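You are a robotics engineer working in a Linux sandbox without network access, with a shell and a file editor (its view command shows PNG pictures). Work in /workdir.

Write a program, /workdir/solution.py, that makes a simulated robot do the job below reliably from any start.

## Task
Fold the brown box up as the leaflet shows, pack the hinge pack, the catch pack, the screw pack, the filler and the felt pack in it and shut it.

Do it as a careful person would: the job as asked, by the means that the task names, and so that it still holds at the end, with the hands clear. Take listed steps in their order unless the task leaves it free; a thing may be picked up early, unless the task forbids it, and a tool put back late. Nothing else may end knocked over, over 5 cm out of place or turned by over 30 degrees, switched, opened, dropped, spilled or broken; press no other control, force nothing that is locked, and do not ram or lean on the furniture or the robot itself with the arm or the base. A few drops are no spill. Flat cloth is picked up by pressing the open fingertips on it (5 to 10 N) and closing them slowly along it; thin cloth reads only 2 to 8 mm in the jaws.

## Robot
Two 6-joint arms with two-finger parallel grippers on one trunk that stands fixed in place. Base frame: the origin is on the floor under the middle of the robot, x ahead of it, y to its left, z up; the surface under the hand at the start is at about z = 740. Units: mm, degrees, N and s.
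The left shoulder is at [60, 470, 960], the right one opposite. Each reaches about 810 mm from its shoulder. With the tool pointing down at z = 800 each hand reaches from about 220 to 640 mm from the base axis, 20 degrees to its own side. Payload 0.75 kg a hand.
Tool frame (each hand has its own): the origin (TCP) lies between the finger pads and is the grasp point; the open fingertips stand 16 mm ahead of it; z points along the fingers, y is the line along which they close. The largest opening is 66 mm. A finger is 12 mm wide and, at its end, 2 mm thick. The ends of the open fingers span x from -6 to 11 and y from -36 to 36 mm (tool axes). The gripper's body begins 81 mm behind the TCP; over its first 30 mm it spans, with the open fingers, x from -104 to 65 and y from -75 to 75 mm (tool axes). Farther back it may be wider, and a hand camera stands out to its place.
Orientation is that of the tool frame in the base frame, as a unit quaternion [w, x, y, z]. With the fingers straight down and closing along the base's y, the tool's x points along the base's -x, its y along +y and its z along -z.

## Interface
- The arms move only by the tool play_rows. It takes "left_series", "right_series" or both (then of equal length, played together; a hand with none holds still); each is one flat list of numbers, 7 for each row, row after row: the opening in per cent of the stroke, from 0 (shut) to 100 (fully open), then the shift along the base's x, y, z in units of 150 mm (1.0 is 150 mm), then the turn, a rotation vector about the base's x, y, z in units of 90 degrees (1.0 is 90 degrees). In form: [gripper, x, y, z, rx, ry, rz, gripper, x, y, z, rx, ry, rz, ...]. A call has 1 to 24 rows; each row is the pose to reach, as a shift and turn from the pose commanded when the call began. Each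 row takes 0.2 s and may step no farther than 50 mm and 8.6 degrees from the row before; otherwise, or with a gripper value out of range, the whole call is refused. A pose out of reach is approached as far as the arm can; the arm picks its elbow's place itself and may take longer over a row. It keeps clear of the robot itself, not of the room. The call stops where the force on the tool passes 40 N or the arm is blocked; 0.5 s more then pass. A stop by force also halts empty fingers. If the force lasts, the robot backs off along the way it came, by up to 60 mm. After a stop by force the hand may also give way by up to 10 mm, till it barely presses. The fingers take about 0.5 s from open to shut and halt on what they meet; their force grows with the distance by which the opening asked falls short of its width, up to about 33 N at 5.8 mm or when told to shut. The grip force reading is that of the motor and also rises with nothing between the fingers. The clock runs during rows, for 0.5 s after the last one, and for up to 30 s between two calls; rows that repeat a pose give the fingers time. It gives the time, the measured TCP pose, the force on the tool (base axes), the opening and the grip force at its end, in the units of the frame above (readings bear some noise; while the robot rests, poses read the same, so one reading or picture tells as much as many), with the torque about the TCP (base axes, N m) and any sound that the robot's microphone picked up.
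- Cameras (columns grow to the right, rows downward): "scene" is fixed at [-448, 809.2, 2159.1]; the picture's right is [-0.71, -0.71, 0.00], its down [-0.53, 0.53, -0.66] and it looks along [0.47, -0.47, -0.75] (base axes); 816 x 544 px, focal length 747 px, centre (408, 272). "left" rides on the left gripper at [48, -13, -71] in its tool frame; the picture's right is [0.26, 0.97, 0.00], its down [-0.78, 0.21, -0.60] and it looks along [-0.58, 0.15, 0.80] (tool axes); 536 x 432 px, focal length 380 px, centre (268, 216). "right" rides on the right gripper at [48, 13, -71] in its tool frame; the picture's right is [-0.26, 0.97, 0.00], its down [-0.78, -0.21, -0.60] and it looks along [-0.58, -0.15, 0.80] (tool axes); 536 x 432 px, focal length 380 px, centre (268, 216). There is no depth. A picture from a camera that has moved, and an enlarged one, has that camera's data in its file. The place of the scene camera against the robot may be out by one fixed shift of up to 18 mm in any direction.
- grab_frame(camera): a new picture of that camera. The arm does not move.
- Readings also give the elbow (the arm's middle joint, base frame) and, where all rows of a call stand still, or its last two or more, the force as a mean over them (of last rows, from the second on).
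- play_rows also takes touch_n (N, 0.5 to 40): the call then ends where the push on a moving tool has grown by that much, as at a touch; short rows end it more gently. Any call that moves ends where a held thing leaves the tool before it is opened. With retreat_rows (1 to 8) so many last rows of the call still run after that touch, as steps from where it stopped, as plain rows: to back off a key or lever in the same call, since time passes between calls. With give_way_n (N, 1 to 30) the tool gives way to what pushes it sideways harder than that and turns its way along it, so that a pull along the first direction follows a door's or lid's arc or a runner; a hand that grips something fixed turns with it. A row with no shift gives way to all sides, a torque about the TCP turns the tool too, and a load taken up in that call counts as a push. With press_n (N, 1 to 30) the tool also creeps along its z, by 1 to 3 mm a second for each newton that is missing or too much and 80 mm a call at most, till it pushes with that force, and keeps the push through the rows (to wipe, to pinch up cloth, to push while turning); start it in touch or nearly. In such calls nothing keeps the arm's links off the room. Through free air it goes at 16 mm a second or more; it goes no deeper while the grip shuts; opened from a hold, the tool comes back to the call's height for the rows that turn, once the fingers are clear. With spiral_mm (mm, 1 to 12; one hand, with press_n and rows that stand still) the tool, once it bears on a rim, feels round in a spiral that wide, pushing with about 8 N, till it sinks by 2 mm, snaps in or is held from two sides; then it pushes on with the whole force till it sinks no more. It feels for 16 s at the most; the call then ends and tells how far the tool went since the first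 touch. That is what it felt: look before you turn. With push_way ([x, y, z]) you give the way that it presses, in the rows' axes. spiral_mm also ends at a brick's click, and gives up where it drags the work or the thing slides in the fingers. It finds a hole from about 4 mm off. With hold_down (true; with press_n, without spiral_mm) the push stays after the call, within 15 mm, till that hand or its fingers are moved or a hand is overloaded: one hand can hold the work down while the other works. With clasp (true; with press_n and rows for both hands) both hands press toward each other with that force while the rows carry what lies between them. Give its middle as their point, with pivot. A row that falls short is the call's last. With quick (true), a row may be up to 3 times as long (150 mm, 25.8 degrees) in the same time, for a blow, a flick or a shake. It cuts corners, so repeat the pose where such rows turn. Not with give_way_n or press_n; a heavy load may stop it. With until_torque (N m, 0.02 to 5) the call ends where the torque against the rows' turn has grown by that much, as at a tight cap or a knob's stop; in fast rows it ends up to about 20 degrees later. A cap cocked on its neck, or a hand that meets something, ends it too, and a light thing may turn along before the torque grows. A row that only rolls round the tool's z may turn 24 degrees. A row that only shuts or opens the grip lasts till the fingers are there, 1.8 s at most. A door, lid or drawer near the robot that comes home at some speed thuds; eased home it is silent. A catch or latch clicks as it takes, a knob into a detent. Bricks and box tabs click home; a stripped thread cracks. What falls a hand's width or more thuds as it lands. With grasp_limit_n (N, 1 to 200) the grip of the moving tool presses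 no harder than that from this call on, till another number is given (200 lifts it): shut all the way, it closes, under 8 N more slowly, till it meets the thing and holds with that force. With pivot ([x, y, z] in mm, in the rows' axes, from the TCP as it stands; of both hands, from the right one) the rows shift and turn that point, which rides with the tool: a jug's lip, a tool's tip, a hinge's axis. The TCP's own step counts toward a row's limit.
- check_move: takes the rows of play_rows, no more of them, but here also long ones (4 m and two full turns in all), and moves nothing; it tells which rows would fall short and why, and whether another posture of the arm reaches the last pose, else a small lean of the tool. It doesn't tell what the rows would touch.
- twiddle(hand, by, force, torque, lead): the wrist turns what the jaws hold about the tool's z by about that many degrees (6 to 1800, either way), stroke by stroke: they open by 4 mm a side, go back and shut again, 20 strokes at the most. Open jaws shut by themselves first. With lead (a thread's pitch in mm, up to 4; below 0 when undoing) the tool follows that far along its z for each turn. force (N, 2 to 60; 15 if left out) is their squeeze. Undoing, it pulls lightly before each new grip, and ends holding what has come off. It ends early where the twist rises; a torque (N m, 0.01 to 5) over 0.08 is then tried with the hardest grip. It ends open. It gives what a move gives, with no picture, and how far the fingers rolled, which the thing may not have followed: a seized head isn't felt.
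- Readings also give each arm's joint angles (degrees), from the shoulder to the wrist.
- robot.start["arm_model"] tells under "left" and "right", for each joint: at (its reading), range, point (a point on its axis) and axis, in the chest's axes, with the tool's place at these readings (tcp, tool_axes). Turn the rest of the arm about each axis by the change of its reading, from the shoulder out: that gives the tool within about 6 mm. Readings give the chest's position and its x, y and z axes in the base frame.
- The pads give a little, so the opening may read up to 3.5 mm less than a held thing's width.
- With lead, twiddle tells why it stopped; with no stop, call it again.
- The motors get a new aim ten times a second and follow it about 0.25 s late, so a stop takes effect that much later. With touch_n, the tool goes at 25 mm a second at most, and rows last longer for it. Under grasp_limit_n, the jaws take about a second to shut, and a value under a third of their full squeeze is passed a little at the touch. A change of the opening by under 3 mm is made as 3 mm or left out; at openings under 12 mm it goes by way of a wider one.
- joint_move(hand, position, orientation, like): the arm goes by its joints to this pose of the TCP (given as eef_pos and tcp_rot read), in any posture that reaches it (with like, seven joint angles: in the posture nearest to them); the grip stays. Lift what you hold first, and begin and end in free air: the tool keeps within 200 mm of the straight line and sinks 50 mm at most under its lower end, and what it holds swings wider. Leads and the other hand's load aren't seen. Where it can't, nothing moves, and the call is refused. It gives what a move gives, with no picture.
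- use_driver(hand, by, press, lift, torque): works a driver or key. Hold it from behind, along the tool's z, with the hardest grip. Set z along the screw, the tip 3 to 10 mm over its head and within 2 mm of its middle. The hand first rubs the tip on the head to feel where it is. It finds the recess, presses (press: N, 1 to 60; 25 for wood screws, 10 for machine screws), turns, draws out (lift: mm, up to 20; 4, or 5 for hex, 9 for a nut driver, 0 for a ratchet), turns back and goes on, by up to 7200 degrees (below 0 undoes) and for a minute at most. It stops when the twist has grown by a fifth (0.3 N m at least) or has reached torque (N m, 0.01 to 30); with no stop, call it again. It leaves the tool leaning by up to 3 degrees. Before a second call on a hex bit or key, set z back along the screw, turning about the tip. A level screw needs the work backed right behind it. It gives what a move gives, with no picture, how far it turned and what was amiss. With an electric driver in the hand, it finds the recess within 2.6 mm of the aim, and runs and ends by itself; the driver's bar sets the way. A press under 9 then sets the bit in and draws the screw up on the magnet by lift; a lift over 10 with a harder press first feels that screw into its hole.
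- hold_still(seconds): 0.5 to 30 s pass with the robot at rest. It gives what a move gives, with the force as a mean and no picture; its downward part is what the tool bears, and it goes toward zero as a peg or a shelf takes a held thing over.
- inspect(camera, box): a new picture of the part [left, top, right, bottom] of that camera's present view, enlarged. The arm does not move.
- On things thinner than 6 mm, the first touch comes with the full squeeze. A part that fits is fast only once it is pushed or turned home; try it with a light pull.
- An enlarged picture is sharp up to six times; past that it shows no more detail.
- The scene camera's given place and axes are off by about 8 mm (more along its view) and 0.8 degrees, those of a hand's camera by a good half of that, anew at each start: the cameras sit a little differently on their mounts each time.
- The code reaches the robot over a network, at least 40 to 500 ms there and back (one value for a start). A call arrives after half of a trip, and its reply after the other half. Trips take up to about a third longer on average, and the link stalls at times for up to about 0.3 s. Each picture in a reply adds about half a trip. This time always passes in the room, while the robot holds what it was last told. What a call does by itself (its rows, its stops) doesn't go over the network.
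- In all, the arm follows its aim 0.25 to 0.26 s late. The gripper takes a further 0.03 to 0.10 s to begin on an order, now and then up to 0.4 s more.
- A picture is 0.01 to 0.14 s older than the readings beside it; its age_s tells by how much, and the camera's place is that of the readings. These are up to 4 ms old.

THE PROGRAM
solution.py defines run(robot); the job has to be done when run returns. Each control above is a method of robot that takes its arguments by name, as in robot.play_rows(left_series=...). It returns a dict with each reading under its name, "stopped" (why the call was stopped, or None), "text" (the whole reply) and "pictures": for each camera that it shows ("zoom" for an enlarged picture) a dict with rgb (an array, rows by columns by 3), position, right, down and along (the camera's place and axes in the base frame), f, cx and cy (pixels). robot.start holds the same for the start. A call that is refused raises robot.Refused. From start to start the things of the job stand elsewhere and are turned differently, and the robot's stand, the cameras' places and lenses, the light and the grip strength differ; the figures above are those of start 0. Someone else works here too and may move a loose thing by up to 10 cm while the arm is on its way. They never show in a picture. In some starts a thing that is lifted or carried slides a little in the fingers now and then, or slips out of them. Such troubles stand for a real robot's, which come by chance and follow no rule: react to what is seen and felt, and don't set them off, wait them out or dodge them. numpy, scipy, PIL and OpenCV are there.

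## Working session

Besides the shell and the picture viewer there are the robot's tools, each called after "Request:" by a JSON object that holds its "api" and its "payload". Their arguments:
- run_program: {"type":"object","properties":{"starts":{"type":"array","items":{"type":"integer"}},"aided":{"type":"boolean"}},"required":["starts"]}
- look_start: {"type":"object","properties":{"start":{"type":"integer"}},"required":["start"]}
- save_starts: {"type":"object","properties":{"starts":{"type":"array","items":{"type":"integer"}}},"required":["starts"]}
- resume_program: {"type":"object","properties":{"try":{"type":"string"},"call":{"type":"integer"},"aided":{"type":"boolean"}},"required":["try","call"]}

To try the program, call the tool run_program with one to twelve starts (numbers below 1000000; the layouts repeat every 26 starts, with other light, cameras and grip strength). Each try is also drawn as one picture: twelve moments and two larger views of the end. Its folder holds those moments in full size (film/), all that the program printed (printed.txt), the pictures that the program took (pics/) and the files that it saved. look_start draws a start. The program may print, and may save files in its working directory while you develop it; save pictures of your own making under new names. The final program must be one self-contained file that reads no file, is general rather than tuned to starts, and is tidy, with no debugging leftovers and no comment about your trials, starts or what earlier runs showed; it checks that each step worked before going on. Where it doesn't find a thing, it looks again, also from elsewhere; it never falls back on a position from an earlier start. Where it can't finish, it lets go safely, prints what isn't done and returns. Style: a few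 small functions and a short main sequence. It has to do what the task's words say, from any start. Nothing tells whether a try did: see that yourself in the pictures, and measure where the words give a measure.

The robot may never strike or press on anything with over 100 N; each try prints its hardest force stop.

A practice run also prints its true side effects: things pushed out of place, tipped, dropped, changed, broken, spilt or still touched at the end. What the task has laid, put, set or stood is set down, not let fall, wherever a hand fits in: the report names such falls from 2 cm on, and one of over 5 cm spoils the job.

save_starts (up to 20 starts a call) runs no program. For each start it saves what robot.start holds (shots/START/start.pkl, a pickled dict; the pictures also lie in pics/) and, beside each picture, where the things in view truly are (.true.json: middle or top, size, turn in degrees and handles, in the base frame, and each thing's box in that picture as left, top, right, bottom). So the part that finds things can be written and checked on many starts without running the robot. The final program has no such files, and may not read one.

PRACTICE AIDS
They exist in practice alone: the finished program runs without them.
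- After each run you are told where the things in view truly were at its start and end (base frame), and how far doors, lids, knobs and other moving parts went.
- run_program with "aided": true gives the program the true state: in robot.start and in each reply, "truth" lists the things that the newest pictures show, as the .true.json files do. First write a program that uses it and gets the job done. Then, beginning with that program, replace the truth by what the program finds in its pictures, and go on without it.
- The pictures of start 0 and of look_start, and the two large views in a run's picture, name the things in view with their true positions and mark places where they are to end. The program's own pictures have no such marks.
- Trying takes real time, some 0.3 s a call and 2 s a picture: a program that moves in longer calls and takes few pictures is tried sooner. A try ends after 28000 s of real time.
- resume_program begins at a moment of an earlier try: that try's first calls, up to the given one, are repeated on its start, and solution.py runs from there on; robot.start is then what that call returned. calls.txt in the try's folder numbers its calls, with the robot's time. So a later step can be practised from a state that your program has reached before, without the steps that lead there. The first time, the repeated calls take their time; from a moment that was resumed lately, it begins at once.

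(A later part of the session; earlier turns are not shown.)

```bash
cd /workdir/src && cat d_see.py e_moves.py
```

```text
# ---------------------------------------------------------------- seeing

FINGER = np.array([(x, y, z) for xs, ys, z in (((-4, 12), (30, 38), 18), ((-29, 32), (33, 60), -45)) for x in xs for y in ys])


def grow(mask, pixels):
    return cv2.dilate(mask.astype(np.uint8), cv2.getStructuringElement(cv2.MORPH_ELLIPSE, (2 * pixels + 1,) * 2)) > 0


def shrink(mask, pixels):
    return ~grow(~mask, pixels)


class View:
    """A hand camera's picture, white-balanced on the blue table and sorted by colour."""

    def __init__(self, arm, reading, picture):
        self.arm, self.q = arm, arm.joints(reading) - arm.offset
        self.f, self.middle = picture["f"], np.array([picture["cx"], picture["cy"]]) - 0.5
        self.shape = picture["rgb"].shape[:2]
        p, R = forward(arm.hand, self.q)
        self.mount = (picture["position"] - p) @ R, R.T @ np.transpose([picture[k] for k in ("right", "down", "along")])
        self.place()
        p, R = arm.pose(reading)
        free = self.cover([p + (FINGER * (1, s, 1)) @ R.T for s in (1, -1)]) == 0
        free[[0, -1]] = free[:, [0, -1]] = False
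        rgb = cv2.GaussianBlur(picture["rgb"].astype(np.float32), (0, 0), 0.8) + 4
        red, blue, bright = np.log(rgb[..., 0] / rgb[..., 1]), np.log(rgb[..., 2] / rgb[..., 1]), rgb.max(2)
        table = free & (blue - red > 0.2) & (bright > 70)
        if table.sum() > 3000:
            red, blue = red - np.median(red[table]) - 0.21, blue - np.median(blue[table]) + 0.21
            bright = bright / np.median(bright[table]) * 140
        self.red, self.blue, self.bright, self.free = red, blue, bright, free
        self.table, self.card = self.like(-0.22, 0.22, 0.17, 50), shrink(self.like(0.2, -0.33, 0.2, 50), 1)
        self.outline = cv2.GaussianBlur(np.float32(grow(self.card, 1) & grow(self.table, 12)) - self.table, (0, 0), 1)

    def like(self, red, blue, within, bright):
        """Where the colour, as the logarithms of red and blue over green, is near this one."""
        return self.free & (np.hypot(self.red - red, self.blue - blue) < within) & (self.bright > bright)

    def place(self):
        """Work out from the arm's calibration where the camera truly was."""
        arm = self.arm
        p, R = forward(arm.hand, self.q + arm.offset)
        self.eye, self.axes = p + arm.shift + R @ (self.mount[0] + arm.lens[:3]), R @ spin(arm.lens[3:]) @ self.mount[1]

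    def on_plane(self, pixels, height):
        rays = np.c_[(pixels - self.middle) / self.f, np.ones(len(pixels))] @ self.axes.T
        return self.eye + rays * (TABLE + height - self.eye[2]) / np.minimum(rays[:, 2:], -0.01)

    def cover(self, solids):
        """The pixels that some convex solids, given by their corners, would hide."""
        mask = np.zeros(self.shape, np.uint8)
        for corners in solids:
            seen = (corners - self.eye) @ self.axes
            pixels = self.middle + self.f * seen[:, :2] / np.maximum(seen[:, 2:], 10)
            cv2.fillConvexPoly(mask, cv2.convexHull(np.int32(16 * pixels)), 1, shift=4)
        return mask

    def borders(self):
        """Points, finer than pixels, where card meets table."""
        near, level, points = grow(self.card, 4) & grow(shrink(self.table, 1), 4), self.red - self.blue - BORDER, []
        for step in ((0, 1), (1, 0)):
            after = np.roll(level, np.negative(step), (0, 1))
            found = np.nonzero((near & (level * after < 0))[:-1, :-1])
            points += [(np.transpose(found) + np.outer(level[found] / (level - after)[found], step))[:, ::-1]]
        return np.vstack(points)


BORDER = 0.12


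def picture(cell, hand):
    cell.wait(0.5)
    return View(cell.arms[hand], cell.reading, cell.robot.grab_frame(camera=hand)["pictures"][hand])


def lookout(hand, x=400, y=330, height=310, heading=90, lean=-5):
    """An open hand high over its own side of the table."""
    return Way(np.array([x, -SIDE[hand] * y, TABLE + height]), tool(SIDE[hand] * heading, lean), 66, np.zeros(3))


def blank_distance():
    """A function that tells how far points of the box's frame lie outside the flat blank."""
    inside = np.zeros((4000, 2400), np.uint8)
    for panel in PANELS.values():
        cv2.fillConvexPoly(inside, np.int32(np.add(panel.outline, (300, 600)) * 64), 1, shift=4)
    inside = shrink(grow(inside, 8), 8).astype(np.uint8)
    field = (cv2.distanceTransform(1 - inside, cv2.DIST_L2, 5) - cv2.distanceTransform(inside, cv2.DIST_L2, 5)) / 4
    field = cv2.GaussianBlur(field, (0, 0), 1.5).astype(float) + 0.12
    return lambda points: map_coordinates(field, (4 * (points[:, 1::-1] + (600, 300))).T, order=1, mode="nearest")


def fit_arms(cell, views):
    """Fit the joints' offsets and the cameras' places so that all views agree on the flat blank; tell if they do."""
    distance, borders = blank_distance(), [view.borders()[::6] for view in views]
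    spread = np.array(2 * [1.5, 1, 1, 3, 2, 3, 6, 6, 4, 3, 3, 5, 0.5, 0.5, 0.5] + [200, 200, 200])

    def seen(x, height):
        x = x * spread
        for arm, part in zip(cell.arms.values(), (x[:15], x[15:30])):
            arm.offset, arm.shift, arm.lens = part[:6], part[6:9], part[9:]
        cell.centre, cell.yaw = np.array([400 + x[30], x[31], TABLE]), x[32]
        for view in views:
            view.place()
        return (np.vstack([v.on_plane(pixels, height) for v, pixels in zip(views, borders)]) - cell.centre) @ rz(cell.yaw)

    def refine(x):
        for scale in np.geomspace(30, 0.8, 20):
            low, high = seen(x, 0), seen(x, 3)
            misfit = np.minimum(distance(low), distance(high))
            points = np.where((misfit < distance(low))[:, None], high, low)
            slope = np.transpose([distance(points + step) - distance(points - step) for step in 0.5 * np.eye(3)])
            J = np.array([((seen(x + 1e-4 * step, 3) - high) * slope).sum(1) for step in np.eye(33)]) / 1e-4
            weighted = J * 0.1 / (1 + (misfit / scale) ** 2) ** 2 / max(scale / 2, 1) ** 2
            x = x - np.linalg.solve(weighted @ J.T + np.eye(33), weighted @ misfit + x)
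        return np.mean(np.abs(np.minimum(distance(seen(x, 0)), distance(seen(x, 3)))) < 1.5)

    rough = seen(np.zeros(33), 3)[::8]
    guesses = [min((np.abs(distance((rough - (x, y, 0)) @ rz(yaw))).clip(0, 30).sum(), x, y, yaw)
                   for x, y in product(range(-100, 201, 20), range(-260, 261, 20))) for yaw in range(-180, 180, 10)]
    return any(refine(np.r_[np.zeros(30), guess[1:]] / spread) > 0.6 for guess in sorted(guesses)[:8])


TOUR = [(44, 25, 73, 10, 53, -20), (44, 31, 84, 13, 37, 21), (12, 7, 147, 103, 33, -8), (8, -1, 117, 51, 45, 142),
        (12, 5, 113, 34, 60, 40), (51, 44, 60, -19, 100, 97), (66, 43, 58, -37, 106, -11), (56, 2, 137, -74, 37, -18),
        (51, 39, 76, -42, 86, -103), (43, 44, 66, -32, 102, -45)]


def survey(cell):
    """Look at the flat blank from many postures of each arm, to find it and to calibrate the arms on it."""
    for hand in SIDE:
        cell.jump(hand, lookout(hand))
    for turn in (0, 6, -6):
        views = []
        for hand in SIDE:
            for q in TOUR:
                cell.swing(hand, np.add(q, (turn, 0, 0, 0, 0, 0)))
                views.append(picture(cell, hand))
            cell.move(**{hand: [lookout(hand)]})
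        if fit_arms(cell, views):
            for arm in cell.arms.values(): log('cal', arm.offset, arm.shift, arm.lens)  #dev
            return
    raise Trouble("the flat blank is not to be seen")


def climb(score, x, steps):
    """Improve x by steps along each axis, which grow finer; give the best score and x."""
    best, steps = (score(x), tuple(x)), np.diag(np.array(steps, float))
    while steps[0, 0] > 0.2:
        better = max((score(best[1] + step), tuple(best[1] + step)) for step in [*steps, *-steps])
        best, steps = (better, steps) if better[0] > best[0] else (best, steps / 2)
    return best


def fit_box(cell, views):
    """Fit the box's place and its creases' angles to the views; give the share of its outline that is left unexplained."""
    def score(solids, pose):
        solids = [corners @ rz(pose[2]).T + (*pose[:2], TABLE) for corners in solids]
        return sum(cv2.mean(view.outline * view.cover(solids))[0] for view in views) * views[0].outline.size

    pose, expected = (*cell.centre[:2], cell.yaw), dict(cell.angles)
    for step in (32, 4, 1):
        solids = list(box_solids(cell.angles))
        best, pose = climb(lambda pose: score(solids, pose), pose, (step, step, step / 4))
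        for name in list(PANELS)[1:] if step > 1 else ():
            angle = cell.angles.get(name, 0)
            cell.angles[name] = max(np.arange(-40, 150, 10) if step > 4 else angle + np.arange(-8, 9, 2), key=lambda a: score(
                box_solids({**cell.angles, name: a}), pose) - 60 * np.tanh(abs(a - expected.get(name, 0)) / 15))
    cell.centre, cell.yaw = np.array([*pose[:2], TABLE]), pose[2]
    return 1 - best / sum(view.outline.clip(0).sum() for view in views)


def withdraw(cell, **where):
    """Both hands go up and back to their lookouts."""
    raised = {hand: Way(np.r_[arm.aim.p[:2], max(arm.aim.p[2], TABLE + 130)]) for hand, arm in cell.arms.items()}
    cell.move(45, **{hand: [raised[hand], lookout(hand, **where)] for hand in SIDE})


def look(cell, expected=()):
    """See where the box is and how its creases stand; what cannot be seen is taken to be as expected."""
    centre, yaw, angles = cell.centre, cell.yaw, {**cell.angles, **dict(expected)}
    for where in ({}, {"y": 260, "lean": -15}, {"x": 330, "y": 300, "heading": 60, "lean": -10}):
        withdraw(cell, **where)
        cell.centre, cell.yaw, cell.angles = centre, yaw, dict(angles)
        unexplained = fit_box(cell, [picture(cell, hand) for hand in SIDE])
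        seen(cell, unexplained)  #dev
        if unexplained < 0.3:
            return
    raise Trouble("the box is not to be made out")


def spot_pack(view, name):
    """The x, y and yaw of a pack that a view shows whole, or None."""
    own, white = view.like(*PACKS[name].colour, 35), view.like(0, -0.05, 0.17, 60)
    body = shrink(grow(own | white, 4), 4)
    ground = (view.table | grow(view.card, 1)) & ~body
    evidence = cv2.GaussianBlur(np.float32(body) - ground, (0, 0), 1)
    score = lambda pose: (evidence * view.cover([pack_solid(name, *pose)])).sum()
    labels = grow(shrink(white & (view.bright > 120), 2), 10)
    _, _, stats, middles = cv2.connectedComponentsWithStats(np.uint8(grow(own & labels, 2)))
    best, found = 0.81, None
    for k in np.argsort(-stats[1:, cv2.CC_STAT_AREA])[:6] + 1:
        seed = view.on_plane(middles[[k]], 18)[0]
        if np.linalg.norm(seed - view.eye) < 650:
            pose = max(climb(score, (*seed[:2], yaw), (8, 8, 20)) for yaw in (0, 60, 120))[1]
            inside = view.cover([pack_solid(name, *pose)]) > 0
            around = grow(inside, int(np.sqrt(inside.sum()) / 8) + 1)
            whole = inside.any() and view.free[grow(inside, 2)].all()
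            if whole and own[inside].mean() > 0.03 and white[inside].mean() > 0.15:
                fit = (inside & ~ground).sum() / (inside | around & ~ground & view.free).sum()
                FITS.append((fit, pose))  #dev
                best, found = (fit, np.array(pose)) if fit > best else (best, found)
    return found
# ---------------------------------------------------------------- ways of handling card

def lowest(R, y=0):
    """The corner of a fingertip that meets the table first."""
    return (10 if R[2, 0] < -0.08 else -2 if R[2, 0] > 0.08 else 4, y, 16)


def hold(cell, hand, x, y, R, force, over=110):
    """Press the card on the table with shut fingers."""
    at = lambda z, **more: cell.at((x, y, z), R, lowest(R), **more)
    cell.move(free=True, **{hand: [at(over, gap=0), at(14)]})
    cell.settle(hand, within=2)
    cell.move(8, **{hand: [at(3), at(3, force=-force * UP)]})
    say(cell, hand, 'hold', lowest(R))  #dev


class Edge:
    """A crease, the free edge beyond it, and an open hand whose outer finger works on that edge."""

    def __init__(self, cell, hand, name, spot, reach, R):
        self.cell, self.hand, self.name, self.reach, self.R = cell, hand, name, reach, R
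        self.outward = np.array([*PANELS[name].outward, 0.0])
        self.crease = np.array([*np.where(self.outward[:2], PANELS[name].crease, spot), 1.5])
        self.outer, self.gap = np.sign(R[:, 1] @ self.outward), 66

    def tip(self):
        return lowest(self.R, self.outer * self.gap / 2)

    def at(self, angle, scoop=6, radius=0, drop=0, push=0, lift=0):
        """The outer fingertip at the edge, pushing along the card and lifting across it."""
        c, s = cos_sin(angle)
        along, across = c * self.outward + s * UP, c * UP - s * self.outward
        point = self.crease + (self.reach + radius) * along - 1.2 * across - drop * UP
        R = spin(scoop * np.cross(UP, self.outward)) @ self.R
        return self.cell.at(point, R, self.tip(), self.gap, lift * across - push * along)

    def angle(self):
        """Where the fingertip is, seen from the crease."""
        tip = self.cell.where(self.hand, self.tip()) - self.crease
        return np.degrees(np.arctan2(tip[2], tip @ self.outward))

    def move(self, ways, step=24):
        self.cell.against(self.hand, ways, step)
        say(self.cell, self.hand, str(self.name), self.tip())  #dev

    def come_down(self, scoop, height):
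        self.cell.move(free=True, **{self.hand: [self.at(0, scoop, 8, -height), self.at(0, scoop, 8, -10)]})
        self.cell.settle(self.hand)

    def pry(self, lift, path):
        """Raise the edge off the table by the pad's friction, along a path of (angle, scoop, radius, push)."""
        scoop = path[0][1]
        self.move([self.at(0, scoop, 7, lift=-2), self.at(0, scoop, push=2, lift=-2),
                   self.at(0, scoop, push=22, lift=-1), self.at(0, scoop, push=22)], 4)
        self.move([self.at(a, k, radius, push=push, lift=lift * min(1, a / 10)) for a, k, radius, push in path], 4)

    def drop(self, angle, scoop):
        """Let a raised edge spring back, and draw the finger away from it."""
        self.move([self.at(0.7 * angle, scoop, push=3, lift=1), self.at(0.5 * angle, scoop, 11)], 6)

    def bend_over(self, top, force, seconds):
        """From under the raised edge push the panel over to top, let its crease set there, and ease it back."""
        self.move([self.at(0, 6, 10, -25), self.at(0, 6, 8, -6)], 12)
        self.move([self.at(a, drop=13, push=push, lift=lift) for a, push, lift in
                   ((22, 0, 0), (24, 4, 2), (32, 4, 4), (45, 3, 4), (60, 1, 4))], 6)
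        self.gap = 30
        self.move([self.at(60, drop=13, lift=3)] * 2, 8)
        self.move([self.at(a, radius=-8, lift=np.interp(a, (top - 25, top), (4, force)))
                   for a in np.linspace(75, top, 7)], 8)
        for _ in range(seconds // 2):
            force = np.clip(force + 0.7 * (top - self.angle()), 3, 18)
            self.move([self.at(top, radius=-8, lift=force)] * 6)
        self.move([self.at(a - 4, radius=-6) for a in np.linspace(top - 6, 0.45 * top, 6)], 10)
        self.cell.rise(55, self.hand)


def crease_up(cell, edge):
    """Pry a short panel up, so that it stays clear of the table."""
    edge.come_down(6, 90)
    edge.pry(5, [(a, 6, 0, np.interp(a, (20, 27, 50), (22, 20, 8))) for a in (5, 10, 15, 20, 27, 35, 43, 50)])
    edge.drop(50, 6)


def check_grip(cell, hand, low, high, what):
    if FAKE: return  #dev
    if not low < cell.reading[hand + "_opening"] < high:
        raise Trouble(f"{what} is not between the fingers")


def on_front(cell, z=25, tilt=0, **more):
    """The left hand astride the rolled front wall, with the tray tilted forward about that wall's foot."""
    T, foot = spin([-tilt, 0, 0]), np.array([0, 103, 0])
    return cell.at(foot + T @ (0, -5, z), T @ tool(0, 0), **more)


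def pinch_front(cell):
    cell.move(free=True, left=[on_front(cell, 110, gap=40), on_front(cell, 65)])
    cell.settle("left", within=1.5)
    cell.move(12, free=True, left=[on_front(cell)])
    cell.move(left=[Way(gap=0)] * 3)
    say(cell, 'left', 'pinched')  #dev
    check_grip(cell, "left", 5, 13, "the front wall")


def shifting(cell, x, y):
    """Move the box's frame, step by step, until it stands square at this place."""
    start, goal = (cell.centre, rz(cell.yaw)), (np.array([x, y, TABLE]), np.eye(3))
    for share in (0.25, 0.5, 0.75, 1):
        cell.centre, B = between(start, goal, share)
        cell.yaw = rotvec(B)[2]
        yield


def drag(cell, x, y):
    """Pull the formed tray by its front wall until it stands square at this place."""
    pinch_front(cell)
    cell.move(10, left=[on_front(cell) for _ in shifting(cell, x, y)])
    say(cell, 'left', 'dragged')  #dev
    release(cell, "left")


def release(cell, hand, gap=40, height=85):
    cell.move(**{hand: [Way(force=(0, 0, 0))]})
    cell.move(**{hand: [Way(gap=gap)] * 3})
    cell.rise(height, hand)
```

```bash
cd /workdir/src && cat f_tray.py g_lid.py
```

```text
# ---------------------------------------------------------------- steps 2 to 5: the tray

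def slide(cell, x, y):
    """Press on the flat blank with both hands and push it until it lies square at this place."""
    spots = {"left": (60, tool(-85, 32)), "right": (-230, tool(90, 28))}

    def both(height, **more):
        return {hand: cell.at((0, spot, height), R, lowest(R), **more) for hand, (spot, R) in spots.items()}

    cell.move(free=True, **{hand: [both(110, gap=0)[hand], both(12)[hand]] for hand in SIDE})
    first = both(3, force=-10 * UP)
    cell.move(8, **{hand: [way._replace(force=None), way] for hand, way in first.items()})
    path = [both(3) for _ in shifting(cell, x, y)]
    force = {hand: 4 * unit(path[-1][hand].p - first[hand].p) - 10 * UP for hand in SIDE}
    cell.move(12, **{hand: [ways[hand]._replace(force=force[hand]) for ways in path] for hand in SIDE})
    for hand in SIDE: say(cell, hand, 'slid')  #dev
    cell.rise(110, *SIDE)


def fold_side(cell, s):
    hand, t = ("left", 1) if s < 0 else ("right", -1)
    R, holder = (tool(-90, 28), tool(80, 42)) if s < 0 else (tool(90, 42), tool(-85, 42))
    edge = Edge(cell, hand, ("side", s), 25 if s < 0 else -50, 53.5, R)
    spot = (20, 0) if s < 0 else (-5, -20)
    cell.move(**{hand: [edge.at(0, 6, 8, -120)], OTHER[hand]: [cell.at((*spot, 130), holder)]})
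    hold(cell, OTHER[hand], *spot, holder, 30)
    crease_up(cell, edge)
    cell.rise(10, OTHER[hand])
    hold(cell, OTHER[hand], -20 * s, -40 * t, holder, 25, 20)
    edge.crease[1] = 45 * t
    edge.bend_over(150, 11, 14)
    cell.rise(110, OTHER[hand])


def on_side(s, height, y, inward=0, angle=85):
    """A point on a side wall that stands almost upright."""
    R, shift = panel_frame(("side", s), {("side", s): angle})
    return R @ [s * (101.5 + height), y, inward] + shift


def fold_ear(cell, s, t):
    """One hand pinches the side wall while the other's shut fingers sweep its ear round."""
    hand = "left" if t > 0 else "right"
    other, holder = OTHER[hand], spin([0, 5 * s, 0]) @ tool(90 * t, 41)

    def sweep(angle, radius=42, height=36):
        c, n = cos_sin(angle)
        y, inward = 98.2 + radius * c + 1.5 * n + 6 * np.clip(4 * n, -1, 1), radius * n - 1.5 * c - 9 * np.clip(4 * c, -1, 1)
        return cell.at(on_side(s, height, t * y, inward), tool(-90 * t, 28), gap=0)

    cell.move(free=True, **{other: [cell.at(on_side(s, 90, -50 * t), holder, gap=33)], hand: [sweep(-45, 56, 90)]})
    cell.move(15, free=True, **{other: [cell.at(on_side(s, 34, -20 * t), holder)], hand: [sweep(-45, 56)]})
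    cell.settle(*SIDE, within=1.5)
    cell.move(**{other: [Way(gap=0)] * 3 + [Way(force=-8 * UP)]})
    say(cell, other, 'pinched')  #dev
    check_grip(cell, other, 0.5, 6, "the side wall")
    cell.move(8, **{hand: [sweep(a, np.interp(a, (-30, 15, 45), (54, 46, 42))) for a in np.linspace(-30, 154, 13)]})
    cell.wait(8)
    say(cell, hand, 'held')  #dev
    cell.move(10, **{hand: [sweep(a) for a in (130, 110, 90, 72)]})
    cell.move(**{other: [cell.at(on_side(s, 34, -20 * t, 0, 90), tool(90 * t, 41), force=(0, 0, 0))] * 2})
    cell.move(**{other: [Way(gap=33)] * 2})
    cell.rise(60, *SIDE)


def tilted(angle):
    """Fingers that close along y and lean toward +y."""
    return spin([angle, 0, 0]) @ tool(0, 0)


def pry_front(cell):
    edge = Edge(cell, "left", "front", 0, 111, tool(0, 0))
    cell.move(left=[edge.at(0, 10, 8, -110)], right=[cell.at((0, -45, 120), tool(80, 35))])
    hold(cell, "right", 0, -45, tool(80, 35), 25)
    edge.come_down(10, 90)
    edge.pry(3.5, [(2, 10, 0, 22), (4.5, 12, 0, 20), (10, 22, 0, 15), (16, 33, -1, 10), (24, 42, -3, 6), (33, 48, -7, 2),
                   (45, 50, -12, 0), (60, 50, -18, 0), (75, 45, -20, 0)])
    edge.move([edge.at(a, 45, radius) for a, radius in ((60, -20), (45, -18), (30, -10), (15, 12))], 12)


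def roll_front(cell):
    """Stand the front wall up and roll its inner wall over the ears, till the left hand pinches both walls."""
    def push_up(angle):
        point, inward = outside("inner", 0, 188, {"front": angle}, 1)
        return cell.at(point, tilted(-42), gap=0, force=2.5 * inward)

    def push_over(angle):
        """The leading fingertip on the inner wall, and the other finger clear of the front wall's top."""
        lean = np.interp(angle, (15, 60, 90, 120), (42, 25, 15, 0))
        gap = np.interp(angle, (10, 30, 60, 90), (0, 22, 54, 46))
        spot = np.interp(angle, (30, 90, 150), (188, 195, 208))
        top, (c, s) = min(90, 0.75 * angle), cos_sin(angle)
        point = outside("inner", 0, spot, {"front": 90, "top": top, "inner": angle - top})[0]
        return cell.at(point, tilted(-lean), (4, -gap / 2 - 1, 16), gap, (0, -max(7 * c, 0) - 3 * (angle < 100), -7 * s))

    cell.move(8, left=[cell.at(point, tilted(-42), gap=0) for point in ((0, 226, 22), (0, 222, 8), (0, 200, 7))])
    say(cell, 'left', 'under')  #dev
    cell.against("left", [push_up(a) for a in np.linspace(12, 90, 8)], 12)
    say(cell, 'left', 'front')  #dev
    for angles in np.arange(5, 151, 5).reshape(-1, 5):
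        cell.against("left", [push_over(a) for a in angles], 8)
        say(cell, 'left', f'roll {angles[-1]}')  #dev
    cell.against("left", [on_front(cell, 10, gap=44, force=(0, 0, 0))], 6)
    say(cell, 'left', 'low')  #dev
    cell.move(left=[Way()])
    cell.move(left=[Way(gap=0)] * 6)
    say(cell, 'left', 'closed')  #dev
    cell.move(limit=13, left=[Way()] * 3)
    say(cell, 'left', 'eased')  #dev
    check_grip(cell, "left", 7, 11, "the rolled wall")


def press_tabs(cell):
    """Press the roll down beside the left hand's pinch, and squeeze, so that the tabs click into their slots."""
    at = lambda x, y, z, **more: cell.at((x, y, z), tool(22, 45, -90), **more)
    cell.rise(110, "right")
    cell.move(right=[at(-84, -20, 120)])
    cell.move(free=True, right=[at(-89, 80, 100), at(-74, 97, 68)])
    cell.settle("right")
    cell.move(4, right=[at(-74, 97, 58, force=-3 * UP), Way(force=-42 * UP), Way()], left=[Way(force=(0, 0, 0))])
    say(cell, 'right', 'pressed')  #dev
    for gap in (0, 20, 0):
        cell.move(limit=200, left=[Way(gap=gap)] * 4)
        say(cell, 'left', 'squeezed')  #dev
    cell.move(4, right=[Way(force=(0, 0, 0)), at(-78, 97, 68)])
    cell.move(right=[Way(gap=14)] * 3 + [at(-105, 85, 95), at(-80, -60, 130)])
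    release(cell, "left")


def fold_front(cell):
    cell.heard = ""
    pry_front(cell)
    roll_front(cell)
    press_tabs(cell)
    log('heard', cell.heard)  #dev
# ---------------------------------------------------------------- steps 6 to 8: the lid

def behind(angle, radius):
    """A point at this angle above the table and this distance from the back wall's crease."""
    c, s = cos_sin(angle)
    return np.array([0, -101.5 - radius * c, 1.5 + radius * s])


def raise_lid(cell):
    """Step 6: stand the back wall and the lid up, then lay them back to work on the lid's wings and flap."""
    def carry(angle, pull=0, gap=0, radius=282):
        force = pull * (behind(angle, 1) - behind(angle, 0))
        return cell.at(behind(angle, radius), tilted(np.clip(80 - angle, 8, 62)), (4, 0, 0), gap, force)

    pinch_front(cell)
    cell.move(8, left=[on_front(cell, tilt=7)], right=[carry(25, gap=66, radius=350), carry(13, gap=66, radius=335)])
    say(cell, 'left', 'tilted')  #dev
    cell.move(10, free=True, right=[carry(13, gap=66, radius=280)])
    cell.move(right=[Way(gap=0)] * 3)
    say(cell, 'right', 'flap')  #dev
    check_grip(cell, "right", 0.5, 8, "the lid's flap")
    release(cell, "left")
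    hold(cell, "left", 0, -25, tool(-90, 42), 22)
    for a, pull in ((17, 5), (17, 10), (22, 10), (28, 10), (35, 10), (45, 8), (55, 8), (70, 6), (80, 6), (90, 6)):
        cell.against("right", [carry(a, pull)], 15)
        say(cell, 'right', f'up {a}')  #dev
    for a in (70, 55, 40, 25, 15, 12):
        cell.against("right", [carry(a, 6)], 20)
        say(cell, 'right', f'down {a}')  #dev
    cell.against("right", [carry(12)])
    cell.move(right=[Way(gap=50)] * 3)
    cell.move(12, right=[carry(15, gap=50), carry(18, gap=50, radius=335)])
    say(cell, 'right', 'laid')  #dev
    cell.rise(70, "right")
    cell.move(right=[cell.at((0, -330, 190), tool(0, 0))])
    hold(cell, "right", 0, -190, tool(0, 0), 6, 130)
    cell.wait(8)
    say(cell, 'right', 'flat')  #dev
    cell.rise(120, "right")
    say(cell, 'right', 'rest')  #dev
    cell.rise(100, "left")


def fold_wing(cell, s):
    edge = Edge(cell, "right", ("wing", s), -262, 45, tool(90, 28 if s < 0 else 42))
    cell.move(right=[edge.at(0, 6, 8, -120)], left=[cell.at((0, -150, 130), tool(-90, 42))])
    hold(cell, "left", -25 * s, -235, tool(-90, 42), 28, 130)
    crease_up(cell, edge)
    edge.bend_over(160, 6, 12)
    cell.rise(120, "left")


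def fold_flap(cell):
    edge = Edge(cell, "right", "flap", -15, 45.2, tool(0, 25))
    cell.move(right=[edge.at(0, 6, 8, -120)], left=[cell.at((0, -150, 130), tool(-90, 42))])
    hold(cell, "left", 5, -255, tool(-90, 45), 28, 130)
    crease_up(cell, edge)
    edge.bend_over(105, 5, 4)
    cell.rise(120, "left")


def shut(cell):
    """Step 8: swing the lid over, bend its flap in behind the front wall, and press it home."""
    L = tilted(-55)

    def under(angle, radius, lean=60):
        return cell.at(behind(angle, radius), tilted(lean), gap=0)

    def astride(angle, push=0, back=89):
        """The upper fingertip on the lid, the lower one behind the back wall."""
        point = outside("lid", 0, -211, {"back": back, "lid": angle})[0]
        lean = min(np.degrees(np.arccos((point[1] + 105) / 66)), 62)
        return cell.at(point, tilted(lean), (4, 34, 16), 66, (0, push, 0))

    def corner(lid, lean, gap=45, down=0, push=0, back=43):
        """The left hand astride the flap's crease: one fingertip on the lid, the other in front of the flap."""
        point = outside("lid", 0, back - 347.8, {"back": 89, "lid": lid})[0]
        return cell.at(point, tilted(-lean), (4, -gap / 2 - 1, 16), gap, (0, -push, -down))

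    pinch_front(cell)
    cell.move(right=[under(35, 330, 55)])
    cell.move(right=[under(20, 350, 60), under(7.5, 310, 63)])
    cell.move(8, left=[on_front(cell, tilt=10)])
    say(cell, 'left', 'tilted')  #dev
    cell.move(10, right=[under(9.5, 230, 63)])
    say(cell, 'right', 'under')  #dev
    cell.move(10, right=[under(20, 230, 72)])
    say(cell, 'right', 'under')  #dev
    cell.move(8, left=[on_front(cell)])
    release(cell, "left", 30, 52)
    cell.move(12, left=[cell.at((0, 130, 75), L), cell.at((0, 118, 46), L, gap=0), cell.at((0, 104, 46), L)])
    say(cell, 'left', 'backstop')  #dev
    for way in (under(20, 230, 72), under(35, 228, 72), under(50, 222, 72), under(65, 210, 70), under(72, 165, 65), under(72, 112, 62)):
        cell.move(12, right=[way])
        say(cell, 'right', 'stroke')  #dev
    for way in (astride(0, back=72), astride(0, back=72), astride(0, back=85), astride(15), astride(30)):
        cell.move(6, right=[way])
        say(cell, 'right', 'astride')  #dev
    for a in (40, 50, 58, 65):
        cell.move(6, right=[astride(a, 3)])
        say(cell, 'right', f'astride {a}')  #dev
    cell.move(12, free=True, left=[cell.at((0, 150, 46), L), cell.at((0, 150, 180), tilted(-25), gap=45), corner(48, 0, back=12)])
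    say(cell, 'left', 'over', (4, -23.5, 16))  #dev
    cell.move(6, left=[corner(66, 0, down=1, back=30)])
    say(cell, 'left', 'on lid', (4, -23.5, 16))  #dev
    for lid, lean, back, push in ((67, 5, 35, 3), (68, 8, 40, 5), (69, 11, 45, 7), (75, 16, 45, 7), (82, 22, 44, 7)):
        cell.move(4, left=[corner(lid, lean, 45, 2, push, back)], right=[astride(65, push)])
        say(cell, 'left', f'flap {lid}', (4, -23.5, 16))  #dev
    zoom(cell, (0, 0, 60), 170)  #dev
    cell.move(6, left=[corner(82, 12, 45, 2), corner(82, 5, 66, 2), corner(82, 5, 66, 2)], right=[astride(65, 1)])
    say(cell, 'left', 'let go', (4, -34, 16))  #dev
    cell.move(5, left=[corner(91, 5, 66, 5)])
    cell.wait(10)
    say(cell, 'left', 'home', (4, -34, 16))  #dev
    cell.move(8, right=[Way(force=(0, 0, 0)), cell.at((0, -110, 100), tilted(30))])
    cell.rise(60, "left")
    say(cell, 'left', 'off')  #dev
    cell.rise(100, "left", "right")
```

```bash
cd /workdir/src && cat h_packs.py i_main.py lib.py tr.py fk.sh mk.sh fake.py
```

```text
# ---------------------------------------------------------------- the things to pack

SCANS = [(330, 420, 330, 0, 0), (470, 400, 300, 0, 0), (330, 300, 300, 0, -20), (330, 440, 260, -50, -10),
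         (400, 190, 260, 90, -15), (450, 390, 280, 40, 10)]


def grip(pose, R, height=0, gap=None):
    """The fingertips beside a thing, or this high over that place."""
    return Way(np.array([*pose[:2], TABLE + 7 + height]) - R @ TIP, R, gap, np.zeros(3))


def hover(pose, R):
    """From here the hand's camera sees the place to grip."""
    return Way(grip(pose, R).p + R @ (28, 0, -110), R, 66, np.zeros(3))


def hand_for(pose):
    return "left" if pose[1] > 0 else "right"


def in_reach(hand, way):
    """Whether a pose lies well within an arm's reach, with its wrist bent."""
    q = inverse(hand, way.p, way.R, (0, 0, 90, 0, 70, 0))
    return q is not None and q[2] > 40 and q[4] > 14 and (np.abs(q - LIMITS.T) > 5).all()


def way_to_grip(name, pose):
    """The lean and orientation of the best grip on a pack; far off or by the leaflet the hand leans."""
    hand, wanted = hand_for(pose), 30 if pose[0] > 530 and abs(pose[1]) < 400 else 0
    headings = range(0, 360, 15) if name == "filler" else (pose[2], pose[2] + 180)
    options = sorted((abs(lean - wanted) + 2 * abs(askew) + 3 * abs(tilt) + abs(wrap(heading - SIDE[hand] * (30 - wanted))) / 10,
                      heading + askew, lean, tilt)
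                     for heading, askew, lean, tilt in product(headings, (0, -12, 12, -24, 24), (0, 15, 25, 35), (0, -8, 8)))
    for _, heading, lean, tilt in options:
        R = rz(heading) @ spin([tilt, 0, 0]) @ tool(0, lean)
        if in_reach(hand, grip(pose, R)) and in_reach(hand, hover(pose, R)):
            return lean, R
    raise Trouble(f"the {name} is out of reach")


def scan(cell, names):
    """Look over the table from one place after another until these packs have been seen."""
    missing = set(names)
    for where in SCANS:
        cell.move(45, **{hand: [lookout(hand, *where)] for hand in SIDE})
        for view in [picture(cell, hand) for hand in SIDE]:
            for name in sorted(missing):
                pose = spot_pack(view, name)
                if pose is not None:
                    cell.packs[name] = pose
                    missing.remove(name)
                    seen_pack(cell, name)  #dev
        if not missing:
            return
    raise Trouble("not to be found: " + ", ".join(sorted(missing)))


def close_in(cell, name):
    """Hover over a pack until it is seen to lie where it was thought to; give the hand, its lean and orientation."""
    for _ in range(5):
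        pose = cell.packs[name]
        hand, (lean, R) = hand_for(pose), way_to_grip(name, pose)
        cell.move(40, **{hand: [hover(pose, R)]})
        now = spot_pack(picture(cell, hand), name)
        if now is None:
            scan(cell, [name])
            continue
        cell.packs[name] = now
        seen_pack(cell, name)  #dev
        if np.linalg.norm(now[:2] - pose[:2]) < 12 and (name == "filler" or abs(wrap(now[2] - pose[2], 180)) < 6):
            return hand, lean, R
    raise Trouble(f"the {name} does not lie still")


def carry(cell, hand, name, R, goal, goal_R, height):
    """Pick a pack up and set it down elsewhere."""
    pose, width = cell.packs[name], PACKS[name].size[1]
    cell.move(free=True, **{hand: [grip(pose, R, 40), grip(pose, R, 22)]})
    cell.settle(hand, within=1.5)
    cell.move(10, free=True, **{hand: [grip(pose, R)]})
    for step, ways in ((24, [Way(gap=0)] * 5), (15, [grip(pose, R, height)]), (24, [grip(goal, goal_R, height)]),
                       (15, [grip(goal, goal_R, 26)]), (8, [grip(goal, goal_R, goal[2] - 1.5)])):
        cell.move(step, free=step > 8, limit=18, **{hand: ways})
        say(cell, hand, 'carry ' + name, truth=False)  #dev
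        check_grip(cell, hand, width - 7, width + 4, "the " + name)
    cell.move(limit=200, **{hand: [Way(gap=width + 7)] * 4})
    cell.rise(75, hand)
    cell.packs[name] = np.array([*goal[:2], rotvec(goal_R @ R.T)[2] + pose[2]])


def handy(name, pose):
    """Whether a pack lies clear of the folding and can be gripped from straight above."""
    return (pose[1] > 340 or pose[1] < -452) and np.linalg.norm(pose[:2] - shoulder(hand_for(pose))[:2]) < 560


def set_aside(cell, name):
    """Move a pack to a free place on its own side of the table."""
    hand, lean, R = close_in(cell, name)
    others = np.array([pose[:2] for other, pose in cell.packs.items() if other != name])
    spots = product(range(345, 561, 5), (380, 410)) if hand == "left" else product(range(345, 601, 5), (-480, -510))
    spot = max(spots, key=lambda spot: min(np.linalg.norm(others - spot, axis=1).min(), 95) - abs(spot[0] - 450) / 50 - abs(spot[1]) / 20)
    carry(cell, hand, name, R, (*spot, 0), tool(80 * SIDE[hand], lean), 34)


def packed(cell, name):
    return np.abs((cell.packs[name][:2] - cell.centre[:2]) @ rz(cell.yaw)[:2, :2]).max() < 80


def pack(cell, name):
    hand, lean, R = close_in(cell, name)
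    x, y, heading = PACKS[name].spot
    goal = cell.place((x, -SIDE[hand] * y, 3)) - TABLE * UP
    if not packed(cell, name):
        carry(cell, hand, name, R, goal, tool(cell.yaw + SIDE[hand] * heading, lean), 66)
# ---------------------------------------------------------------- the job

def let_go(cell):
    """Open the fingers and lift both hands away from wherever they are."""
    for gap, height in ((14, 0), (14, 90)):
        for arm in cell.arms.values():
            arm.take_over(cell.reading)
        with suppress(Trouble):
            cell.move(12, limit=200, **{hand: [Way(arm.aim.p + height * UP, gap=min(cell.reading[hand + "_opening"] + gap, 66)), Way()]
                                        for hand, arm in cell.arms.items()})
    for hand in SIDE:
        cell.jump(hand, lookout(hand))


def attempt(cell, what, action, *arguments, done=lambda: True, expect=None, places=(None,) * 3):
    """Try a step, with the box at one place after another, until it is seen to have worked."""
    for place in places:
        if place:
            bring(cell, *place)
        log(REC.i, 'STEP', what)  #dev
        try:
            action(cell, *arguments)
            worked = True
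        except (Trouble, cell.robot.Refused) as trouble:
            print(f"While trying to {what}: {trouble}")
            log(REC.i, 'TROUBLE', what, trouble)  #dev
            let_go(cell)
            worked = False
        if expect is not None:
            look(cell, expect if worked else {})
        if worked and done():
            return
    raise Trouble(f"could not {what}")


def bring(cell, x, y):
    there = lambda: abs(cell.centre[0] - x) < 5 and abs(cell.centre[1] - y) < 9 and abs(cell.yaw) < 2.5
    if not there():
        action = drag if cell.angles.get("front", 0) > 70 else slide
        attempt(cell, "move the box", action, x, y, done=there, expect={}, places=(None,) * 6)


def fold(cell, name, action, arguments, angle, low, high, places):
    done = lambda: low <= cell.angles[name] <= high
    attempt(cell, f"fold the {name}", action, *arguments, done=done, expect={name: angle}, places=places)


def make_room(cell):
    scan(cell, PACKS)
    for name in sorted(PACKS, key=lambda name: cell.packs[name][0]):
        if not handy(name, cell.packs[name]):
            attempt(cell, f"move the {name} aside", set_aside, name)
    look(cell)


def fold_tray(cell):
    here = [(407, -5)] * 3
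    fold(cell, ("side", -1), fold_side, [-1], 88, 78, 104, [(407, -5), (392, -5), (418, -5), (380, -5)])
    fold(cell, ("side", 1), fold_side, [1], 88, 78, 104, here)
    for s, t in ((1, -1), (-1, -1), (-1, 1), (1, 1)):
        fold(cell, ("ear", s, t), fold_ear, [s, t], 88, 55, 150, here)
    attempt(cell, "roll the front wall", fold_front, expect={"front": 90, "top": 90, "inner": 90}, places=here)


def fold_lid(cell):
    attempt(cell, "raise the lid", raise_lid, expect={}, places=[(400, 10)] * 3)
    for s in (-1, 1):
        fold(cell, ("wing", s), fold_wing, [s], 98, 84, 120, [(395, 145), (383, 145), (407, 145)])
    fold(cell, "flap", fold_flap, [], 60, 44, 85, [(395, 145)] * 3)


def fill(cell):
    bring(cell, 390, 0)
    for name in PACKS:
        attempt(cell, f"pack the {name}", pack, name, expect={}, places=(None,) * 4)


def close(cell):
    attempt(cell, "shut the box", shut, done=lambda: cell.angles["lid"] > 82, places=[(390, 0)] * 3,
            expect={"back": 90, "lid": 90, "flap": 90})


def run(robot):
    robot = Rec(robot, *RESUME)  #dev
    cell = Cell(robot)
    stages = [make_room, fold_tray, fold_lid, fill, close]
    try:
        survey(cell)
        if abs(wrap(cell.yaw)) > 90:
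            cell = Cell(Mirror(robot, cell.reading))
            survey(cell)
        while stages:
            stages[0](cell)
            stages.pop(0)
    except (Trouble, robot.Refused) as trouble:
        with suppress(Trouble, robot.Refused):
            let_go(cell)
        print(f"Stopped: {trouble}. Not done: " + ", ".join(stage.__name__.replace("_", " ") for stage in stages))
        log('STOPPED', trouble)  #dev
"""loads the sources for offline work"""
import pickle,json,time,sys
for f in 'a_geo b_box dev c_cell d_see e_moves f_tray g_lid h_packs i_main'.split(): exec(compile(open(f'/workdir/src/{f}.py').read(),f,'exec'))
np.set_printoptions(suppress=True,precision=2,linewidth=200)
def pics(run):
    out=[]
    with open(f'/workdir/runs/{run}/rec.pkl','rb') as f:
        start=last=pickle.load(f)
        while True:
            try: n,k,r=pickle.load(f)
            except EOFError: break
            if isinstance(r,str): continue
            if n=='grab_frame' and k['camera'] in SIDE: out.append((k['camera'],last,r['pictures'][k['camera']],{t['name']:t for t in r.get('truth') or []}))
            elif 'left_eef_pos' in r: last=r
    class Robot: pass
    R=Robot();R.start=start
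    return Cell(R),out
def views(cell,P): return [View(cell.arms[h],r,p) for h,r,p,t in P]
def sheet(ims,cols,scale=1,path='/tmp/a.png'):
    ims=[cv2.resize(i,None,fx=scale,fy=scale,interpolation=cv2.INTER_AREA) for i in ims];ims+=[0*ims[0]]*(-len(ims)%cols)
    cv2.imwrite(path,np.vstack([np.hstack(ims[i:i+cols]) for i in range(0,len(ims),cols)])[...,::-1])
def cal48(n):
    cell,P=pics(f'048_start{n}');cell.centre,cell.yaw,A=pickle.load(open('/workdir/dev/cal48.pkl','rb'))[n]
    for h,a in cell.arms.items(): a.offset,a.shift,a.lens=A[h]
    T={t['name']:t for t in cell.robot.start['truth']}
    for p in P: T.update(p[3])
    b=T['brown box'];G=rz(cell.yaw-b['yaw']+180)
    return cell,P,{k:((G@(np.array(T[k]['centre'])-b['centre'])+cell.centre)[:2],T[k]['yaw']+rotvec(G)[2]) for k in PACKS}
def rep(f,*pairs):
    f='/workdir/src/'+f;s=open(f).read()
    for a,b in pairs:
        assert a in s,(f,a); s=s.replace(a,b)
    open(f,'w').write(s)
"""truth angles and tips after each call: tr.py run a b hand"""
import sys;from rd import *
from scipy.spatial.transform import Rotation as Ro
start,C=load(sys.argv[1]);h=sys.argv[4]
for i in range(int(sys.argv[2]),min(len(C),int(sys.argv[3]))):
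    n,k,r=C[i]
    if 'clock' not in r: print(i+1,n);continue
    T=r.get('truth') or [];R=Ro.from_quat(np.roll(r[h+'_tcp_rot'],-1)).as_matrix()
    print(i+1,n[:4],len(k.get(h+'_series',[]))//7,(r[h+'_eef_pos']+R@[4,0,16]-[0,0,740]).round(),np.round(r[h+'_ft_force']),r[h+'_opening'],' '.join(f"{''.join(w[0] for w in t['name'][10:].split())}={t['now']:.0f}" for t in T if abs(t.get('now',0))>.5))
#!/bin/bash
# fk.sh "starts" functions... : dry runs on two cores, short output
cd /workdir/src; S=$1; shift
echo $S | tr ' ' '\n' | xargs -P2 -I{} sh -c "python3 fake.py {} $* 2>&1 | grep -v settle | cut -c1-160 | awk 'NR<=4 || /fake ok|Stopped|While|Error/' | paste -sd' ' | sed 's/^/{}: /; s/make_room:[0-9]*\///g'"
#!/bin/bash
cd /workdir/src; for f in "$@"; do cat $f.py; echo; echo; done > ../solution.py
"""Kinematic stand-in for the robot: catches reach errors, near collisions and typos before a real try."""
import sys,pickle,json,inspect,numpy as np
sys.path.insert(0,'/workdir/dev')
from geom import hand_parts,poly_dist,cKDTree,Rot,nearest,margin,inverse,SIDE
class Fake:
    class Refused(Exception): pass
    def __init__(s,n,g):
        s.start=pickle.load(open(f'/workdir/shots/{n}/start.pkl','rb'));s.start['truth']=json.load(open(f'/workdir/shots/{n}/pics/000_scene.true.json'))['things'];s.G=g;g['FAKE']=s
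        s.P={h:(np.array(s.start[h+'_eef_pos']),Rot.from_quat(np.roll(s.start[h+'_tcp_rot'],-1)).as_matrix()) for h in SIDE};s.t=0;s.g={h:100 for h in SIDE};s.q={h:inverse(h,*s.P[h]) for h in SIDE};s.n=0
    def reply(s):
        r=dict(s.start,text='clock',clock=s.t,pictures={},stopped=None);s.n+=1
        for h,(p,R) in s.P.items():
            sag,play=s.G['sag_and_play'](h,s.q[h]);q=s.q[h]+sag;p,R=s.G['forward'](h,q)
            r[h+'_eef_pos']=list(p);r[h+'_tcp_rot']=list(np.roll(Rot.from_matrix(R).as_quat(),1));r[h+'_joint angles']=list(np.insert(q,2,0));r[h+'_opening']=s.g[h]*.66
        return r
    def play_rows(s,left_series=None,right_series=None,**k):
        for h,x in(('left',left_series),('right',right_series)):
            if not x: continue
            x=np.reshape(x,(-1,7));p0,R0=s.P[h];assert len(x)<=24
            for r in x:
                p,R=p0+150*r[1:4],Rot.from_rotvec(r[4:]*np.pi/2).as_matrix()@R0;pp,RR=s.P[h]
                assert np.linalg.norm(p-pp)<=50 and np.degrees(Rot.from_matrix(R@RR.T).magnitude())<=8.6,'row too long';assert 0<=r[0]<=100
                q=nearest(h,p,R,s.q[h])
                if q is None or np.abs(q-s.q[h]).max()>25: print('JOINTS',s.n,h,s.q[h],q)
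                s.P[h]=(p,R);s.g[h]=r[0];s.q[h]=s.q[h] if q is None else q
        s.t+=.2*len(left_series or right_series)/7+.7;return s.reply()
    def joint_move(s,hand,position,orientation,like=None):
        s.P[hand]=(np.array(position),Rot.from_quat(np.roll(orientation,-1)).as_matrix());s.q[hand]=nearest(hand,*s.P[hand],np.delete(like,2));s.t+=3;return s.reply()
    def hold_still(s,seconds): s.t+=seconds;return s.reply()
    def grab_frame(s,camera): return dict(s.reply(),pictures={camera:s.start['pictures'].get(camera)})
    def inspect(s,camera,box): return s.grab_frame(camera)
    def check(s,c,rows):
        if len(sys.argv)>2 and not any(f.function in sys.argv[2:] for f in inspect.stack()): return
        low={};G=s.G;tag='/'.join(f'{f.function}:{f.lineno}' for f in inspect.stack()[2:6][::-1] if f.function not in('move','against','<module>','run','attempt','fold','<listcomp>'))
        def note(k,v): low[k]=min(low.get(k,1e9),v)
        n=max(map(len,rows.values()));q={h:c.arms[h].q for h in SIDE};B=G['rz'](c.yaw);fr={k:G['panel_frame'](k,c.angles) for k in G['PANELS']}
        for i in list(range(0,n-1,2))+[n-1]:
            parts={}
            for h in SIDE:
                p,R,g,f=rows[h][min(i,len(rows[h])-1)] if h in rows else c.arms[h].aim
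                qq=nearest(h,p-c.arms[h].shift,R,q[h])
                if qq is None: print('UNREACHABLE',tag,h,p,inverse(h,p,R));continue
                q[h]=qq;parts[h]=hand_parts(h,p,R,g,qq)
                if h not in rows: continue
                note(h[0]+' joints',margin(qq));note(h[0]+' sing',abs(qq[4]));note(h[0]+' reach',(605-np.linalg.norm(p-200*R[:,2]-G['shoulder'](h)))/2)
                for k,P in parts[h].items():
                    note(f'{h[0]} {k} platform',np.hypot(np.maximum(P[:,0]-170,0),np.maximum(P[:,2]-833,0)).min()-10)
                    if k in('f+','f-'): continue
                    note(f'{h[0]} {k} table',P[:,2].min()-740)
                    for nme,(Rp,t) in fr.items(): note(f'{h[0]} {k} {nme}',poly_dist(((P-c.centre)@B-t)@Rp,G['PANELS'][nme].outline).min())
            if len(parts)==2:
                T=cKDTree(np.vstack(list(parts['left'].values())));note('hands',T.query(np.vstack(list(parts['right'].values())))[0].min()-15)
        bad={k:round(v) for k,v in low.items() if v<8}
        if bad: print(s.n,tag,bad)
if __name__=='__main__':
    g={};exec(compile(open('/workdir/solution.py').read(),'solution.py','exec'),g);f=Fake(int(sys.argv[1]),g)
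    T={t['name']:t for t in f.start['truth']};mir=[1]
    def fit_arms(cell,V):
        m=-1 if isinstance(cell.robot,g['Mirror']) else 1;mir[0]=m;b=T['brown box'];cell.centre=np.array([b['centre'][0],m*b['centre'][1],740]);cell.yaw=g['wrap'](b['yaw']-180 if m>0 else -b['yaw']);f.cell=cell;return True
    def spot(view,name):
        t=T[name];return f.cell.packs.get(name,np.array([t['centre'][0],mir[0]*t['centre'][1],mir[0]*t['yaw']]))
    g.update(fit_arms=fit_arms,spot_pack=spot,fit_box=lambda c,V:0,picture=lambda c,h:c.wait(.5))
    import os;os.makedirs('/tmp/fk',exist_ok=True);os.chdir('/tmp/fk');g['run'](f);print('fake ok',f.t,f.n)
```

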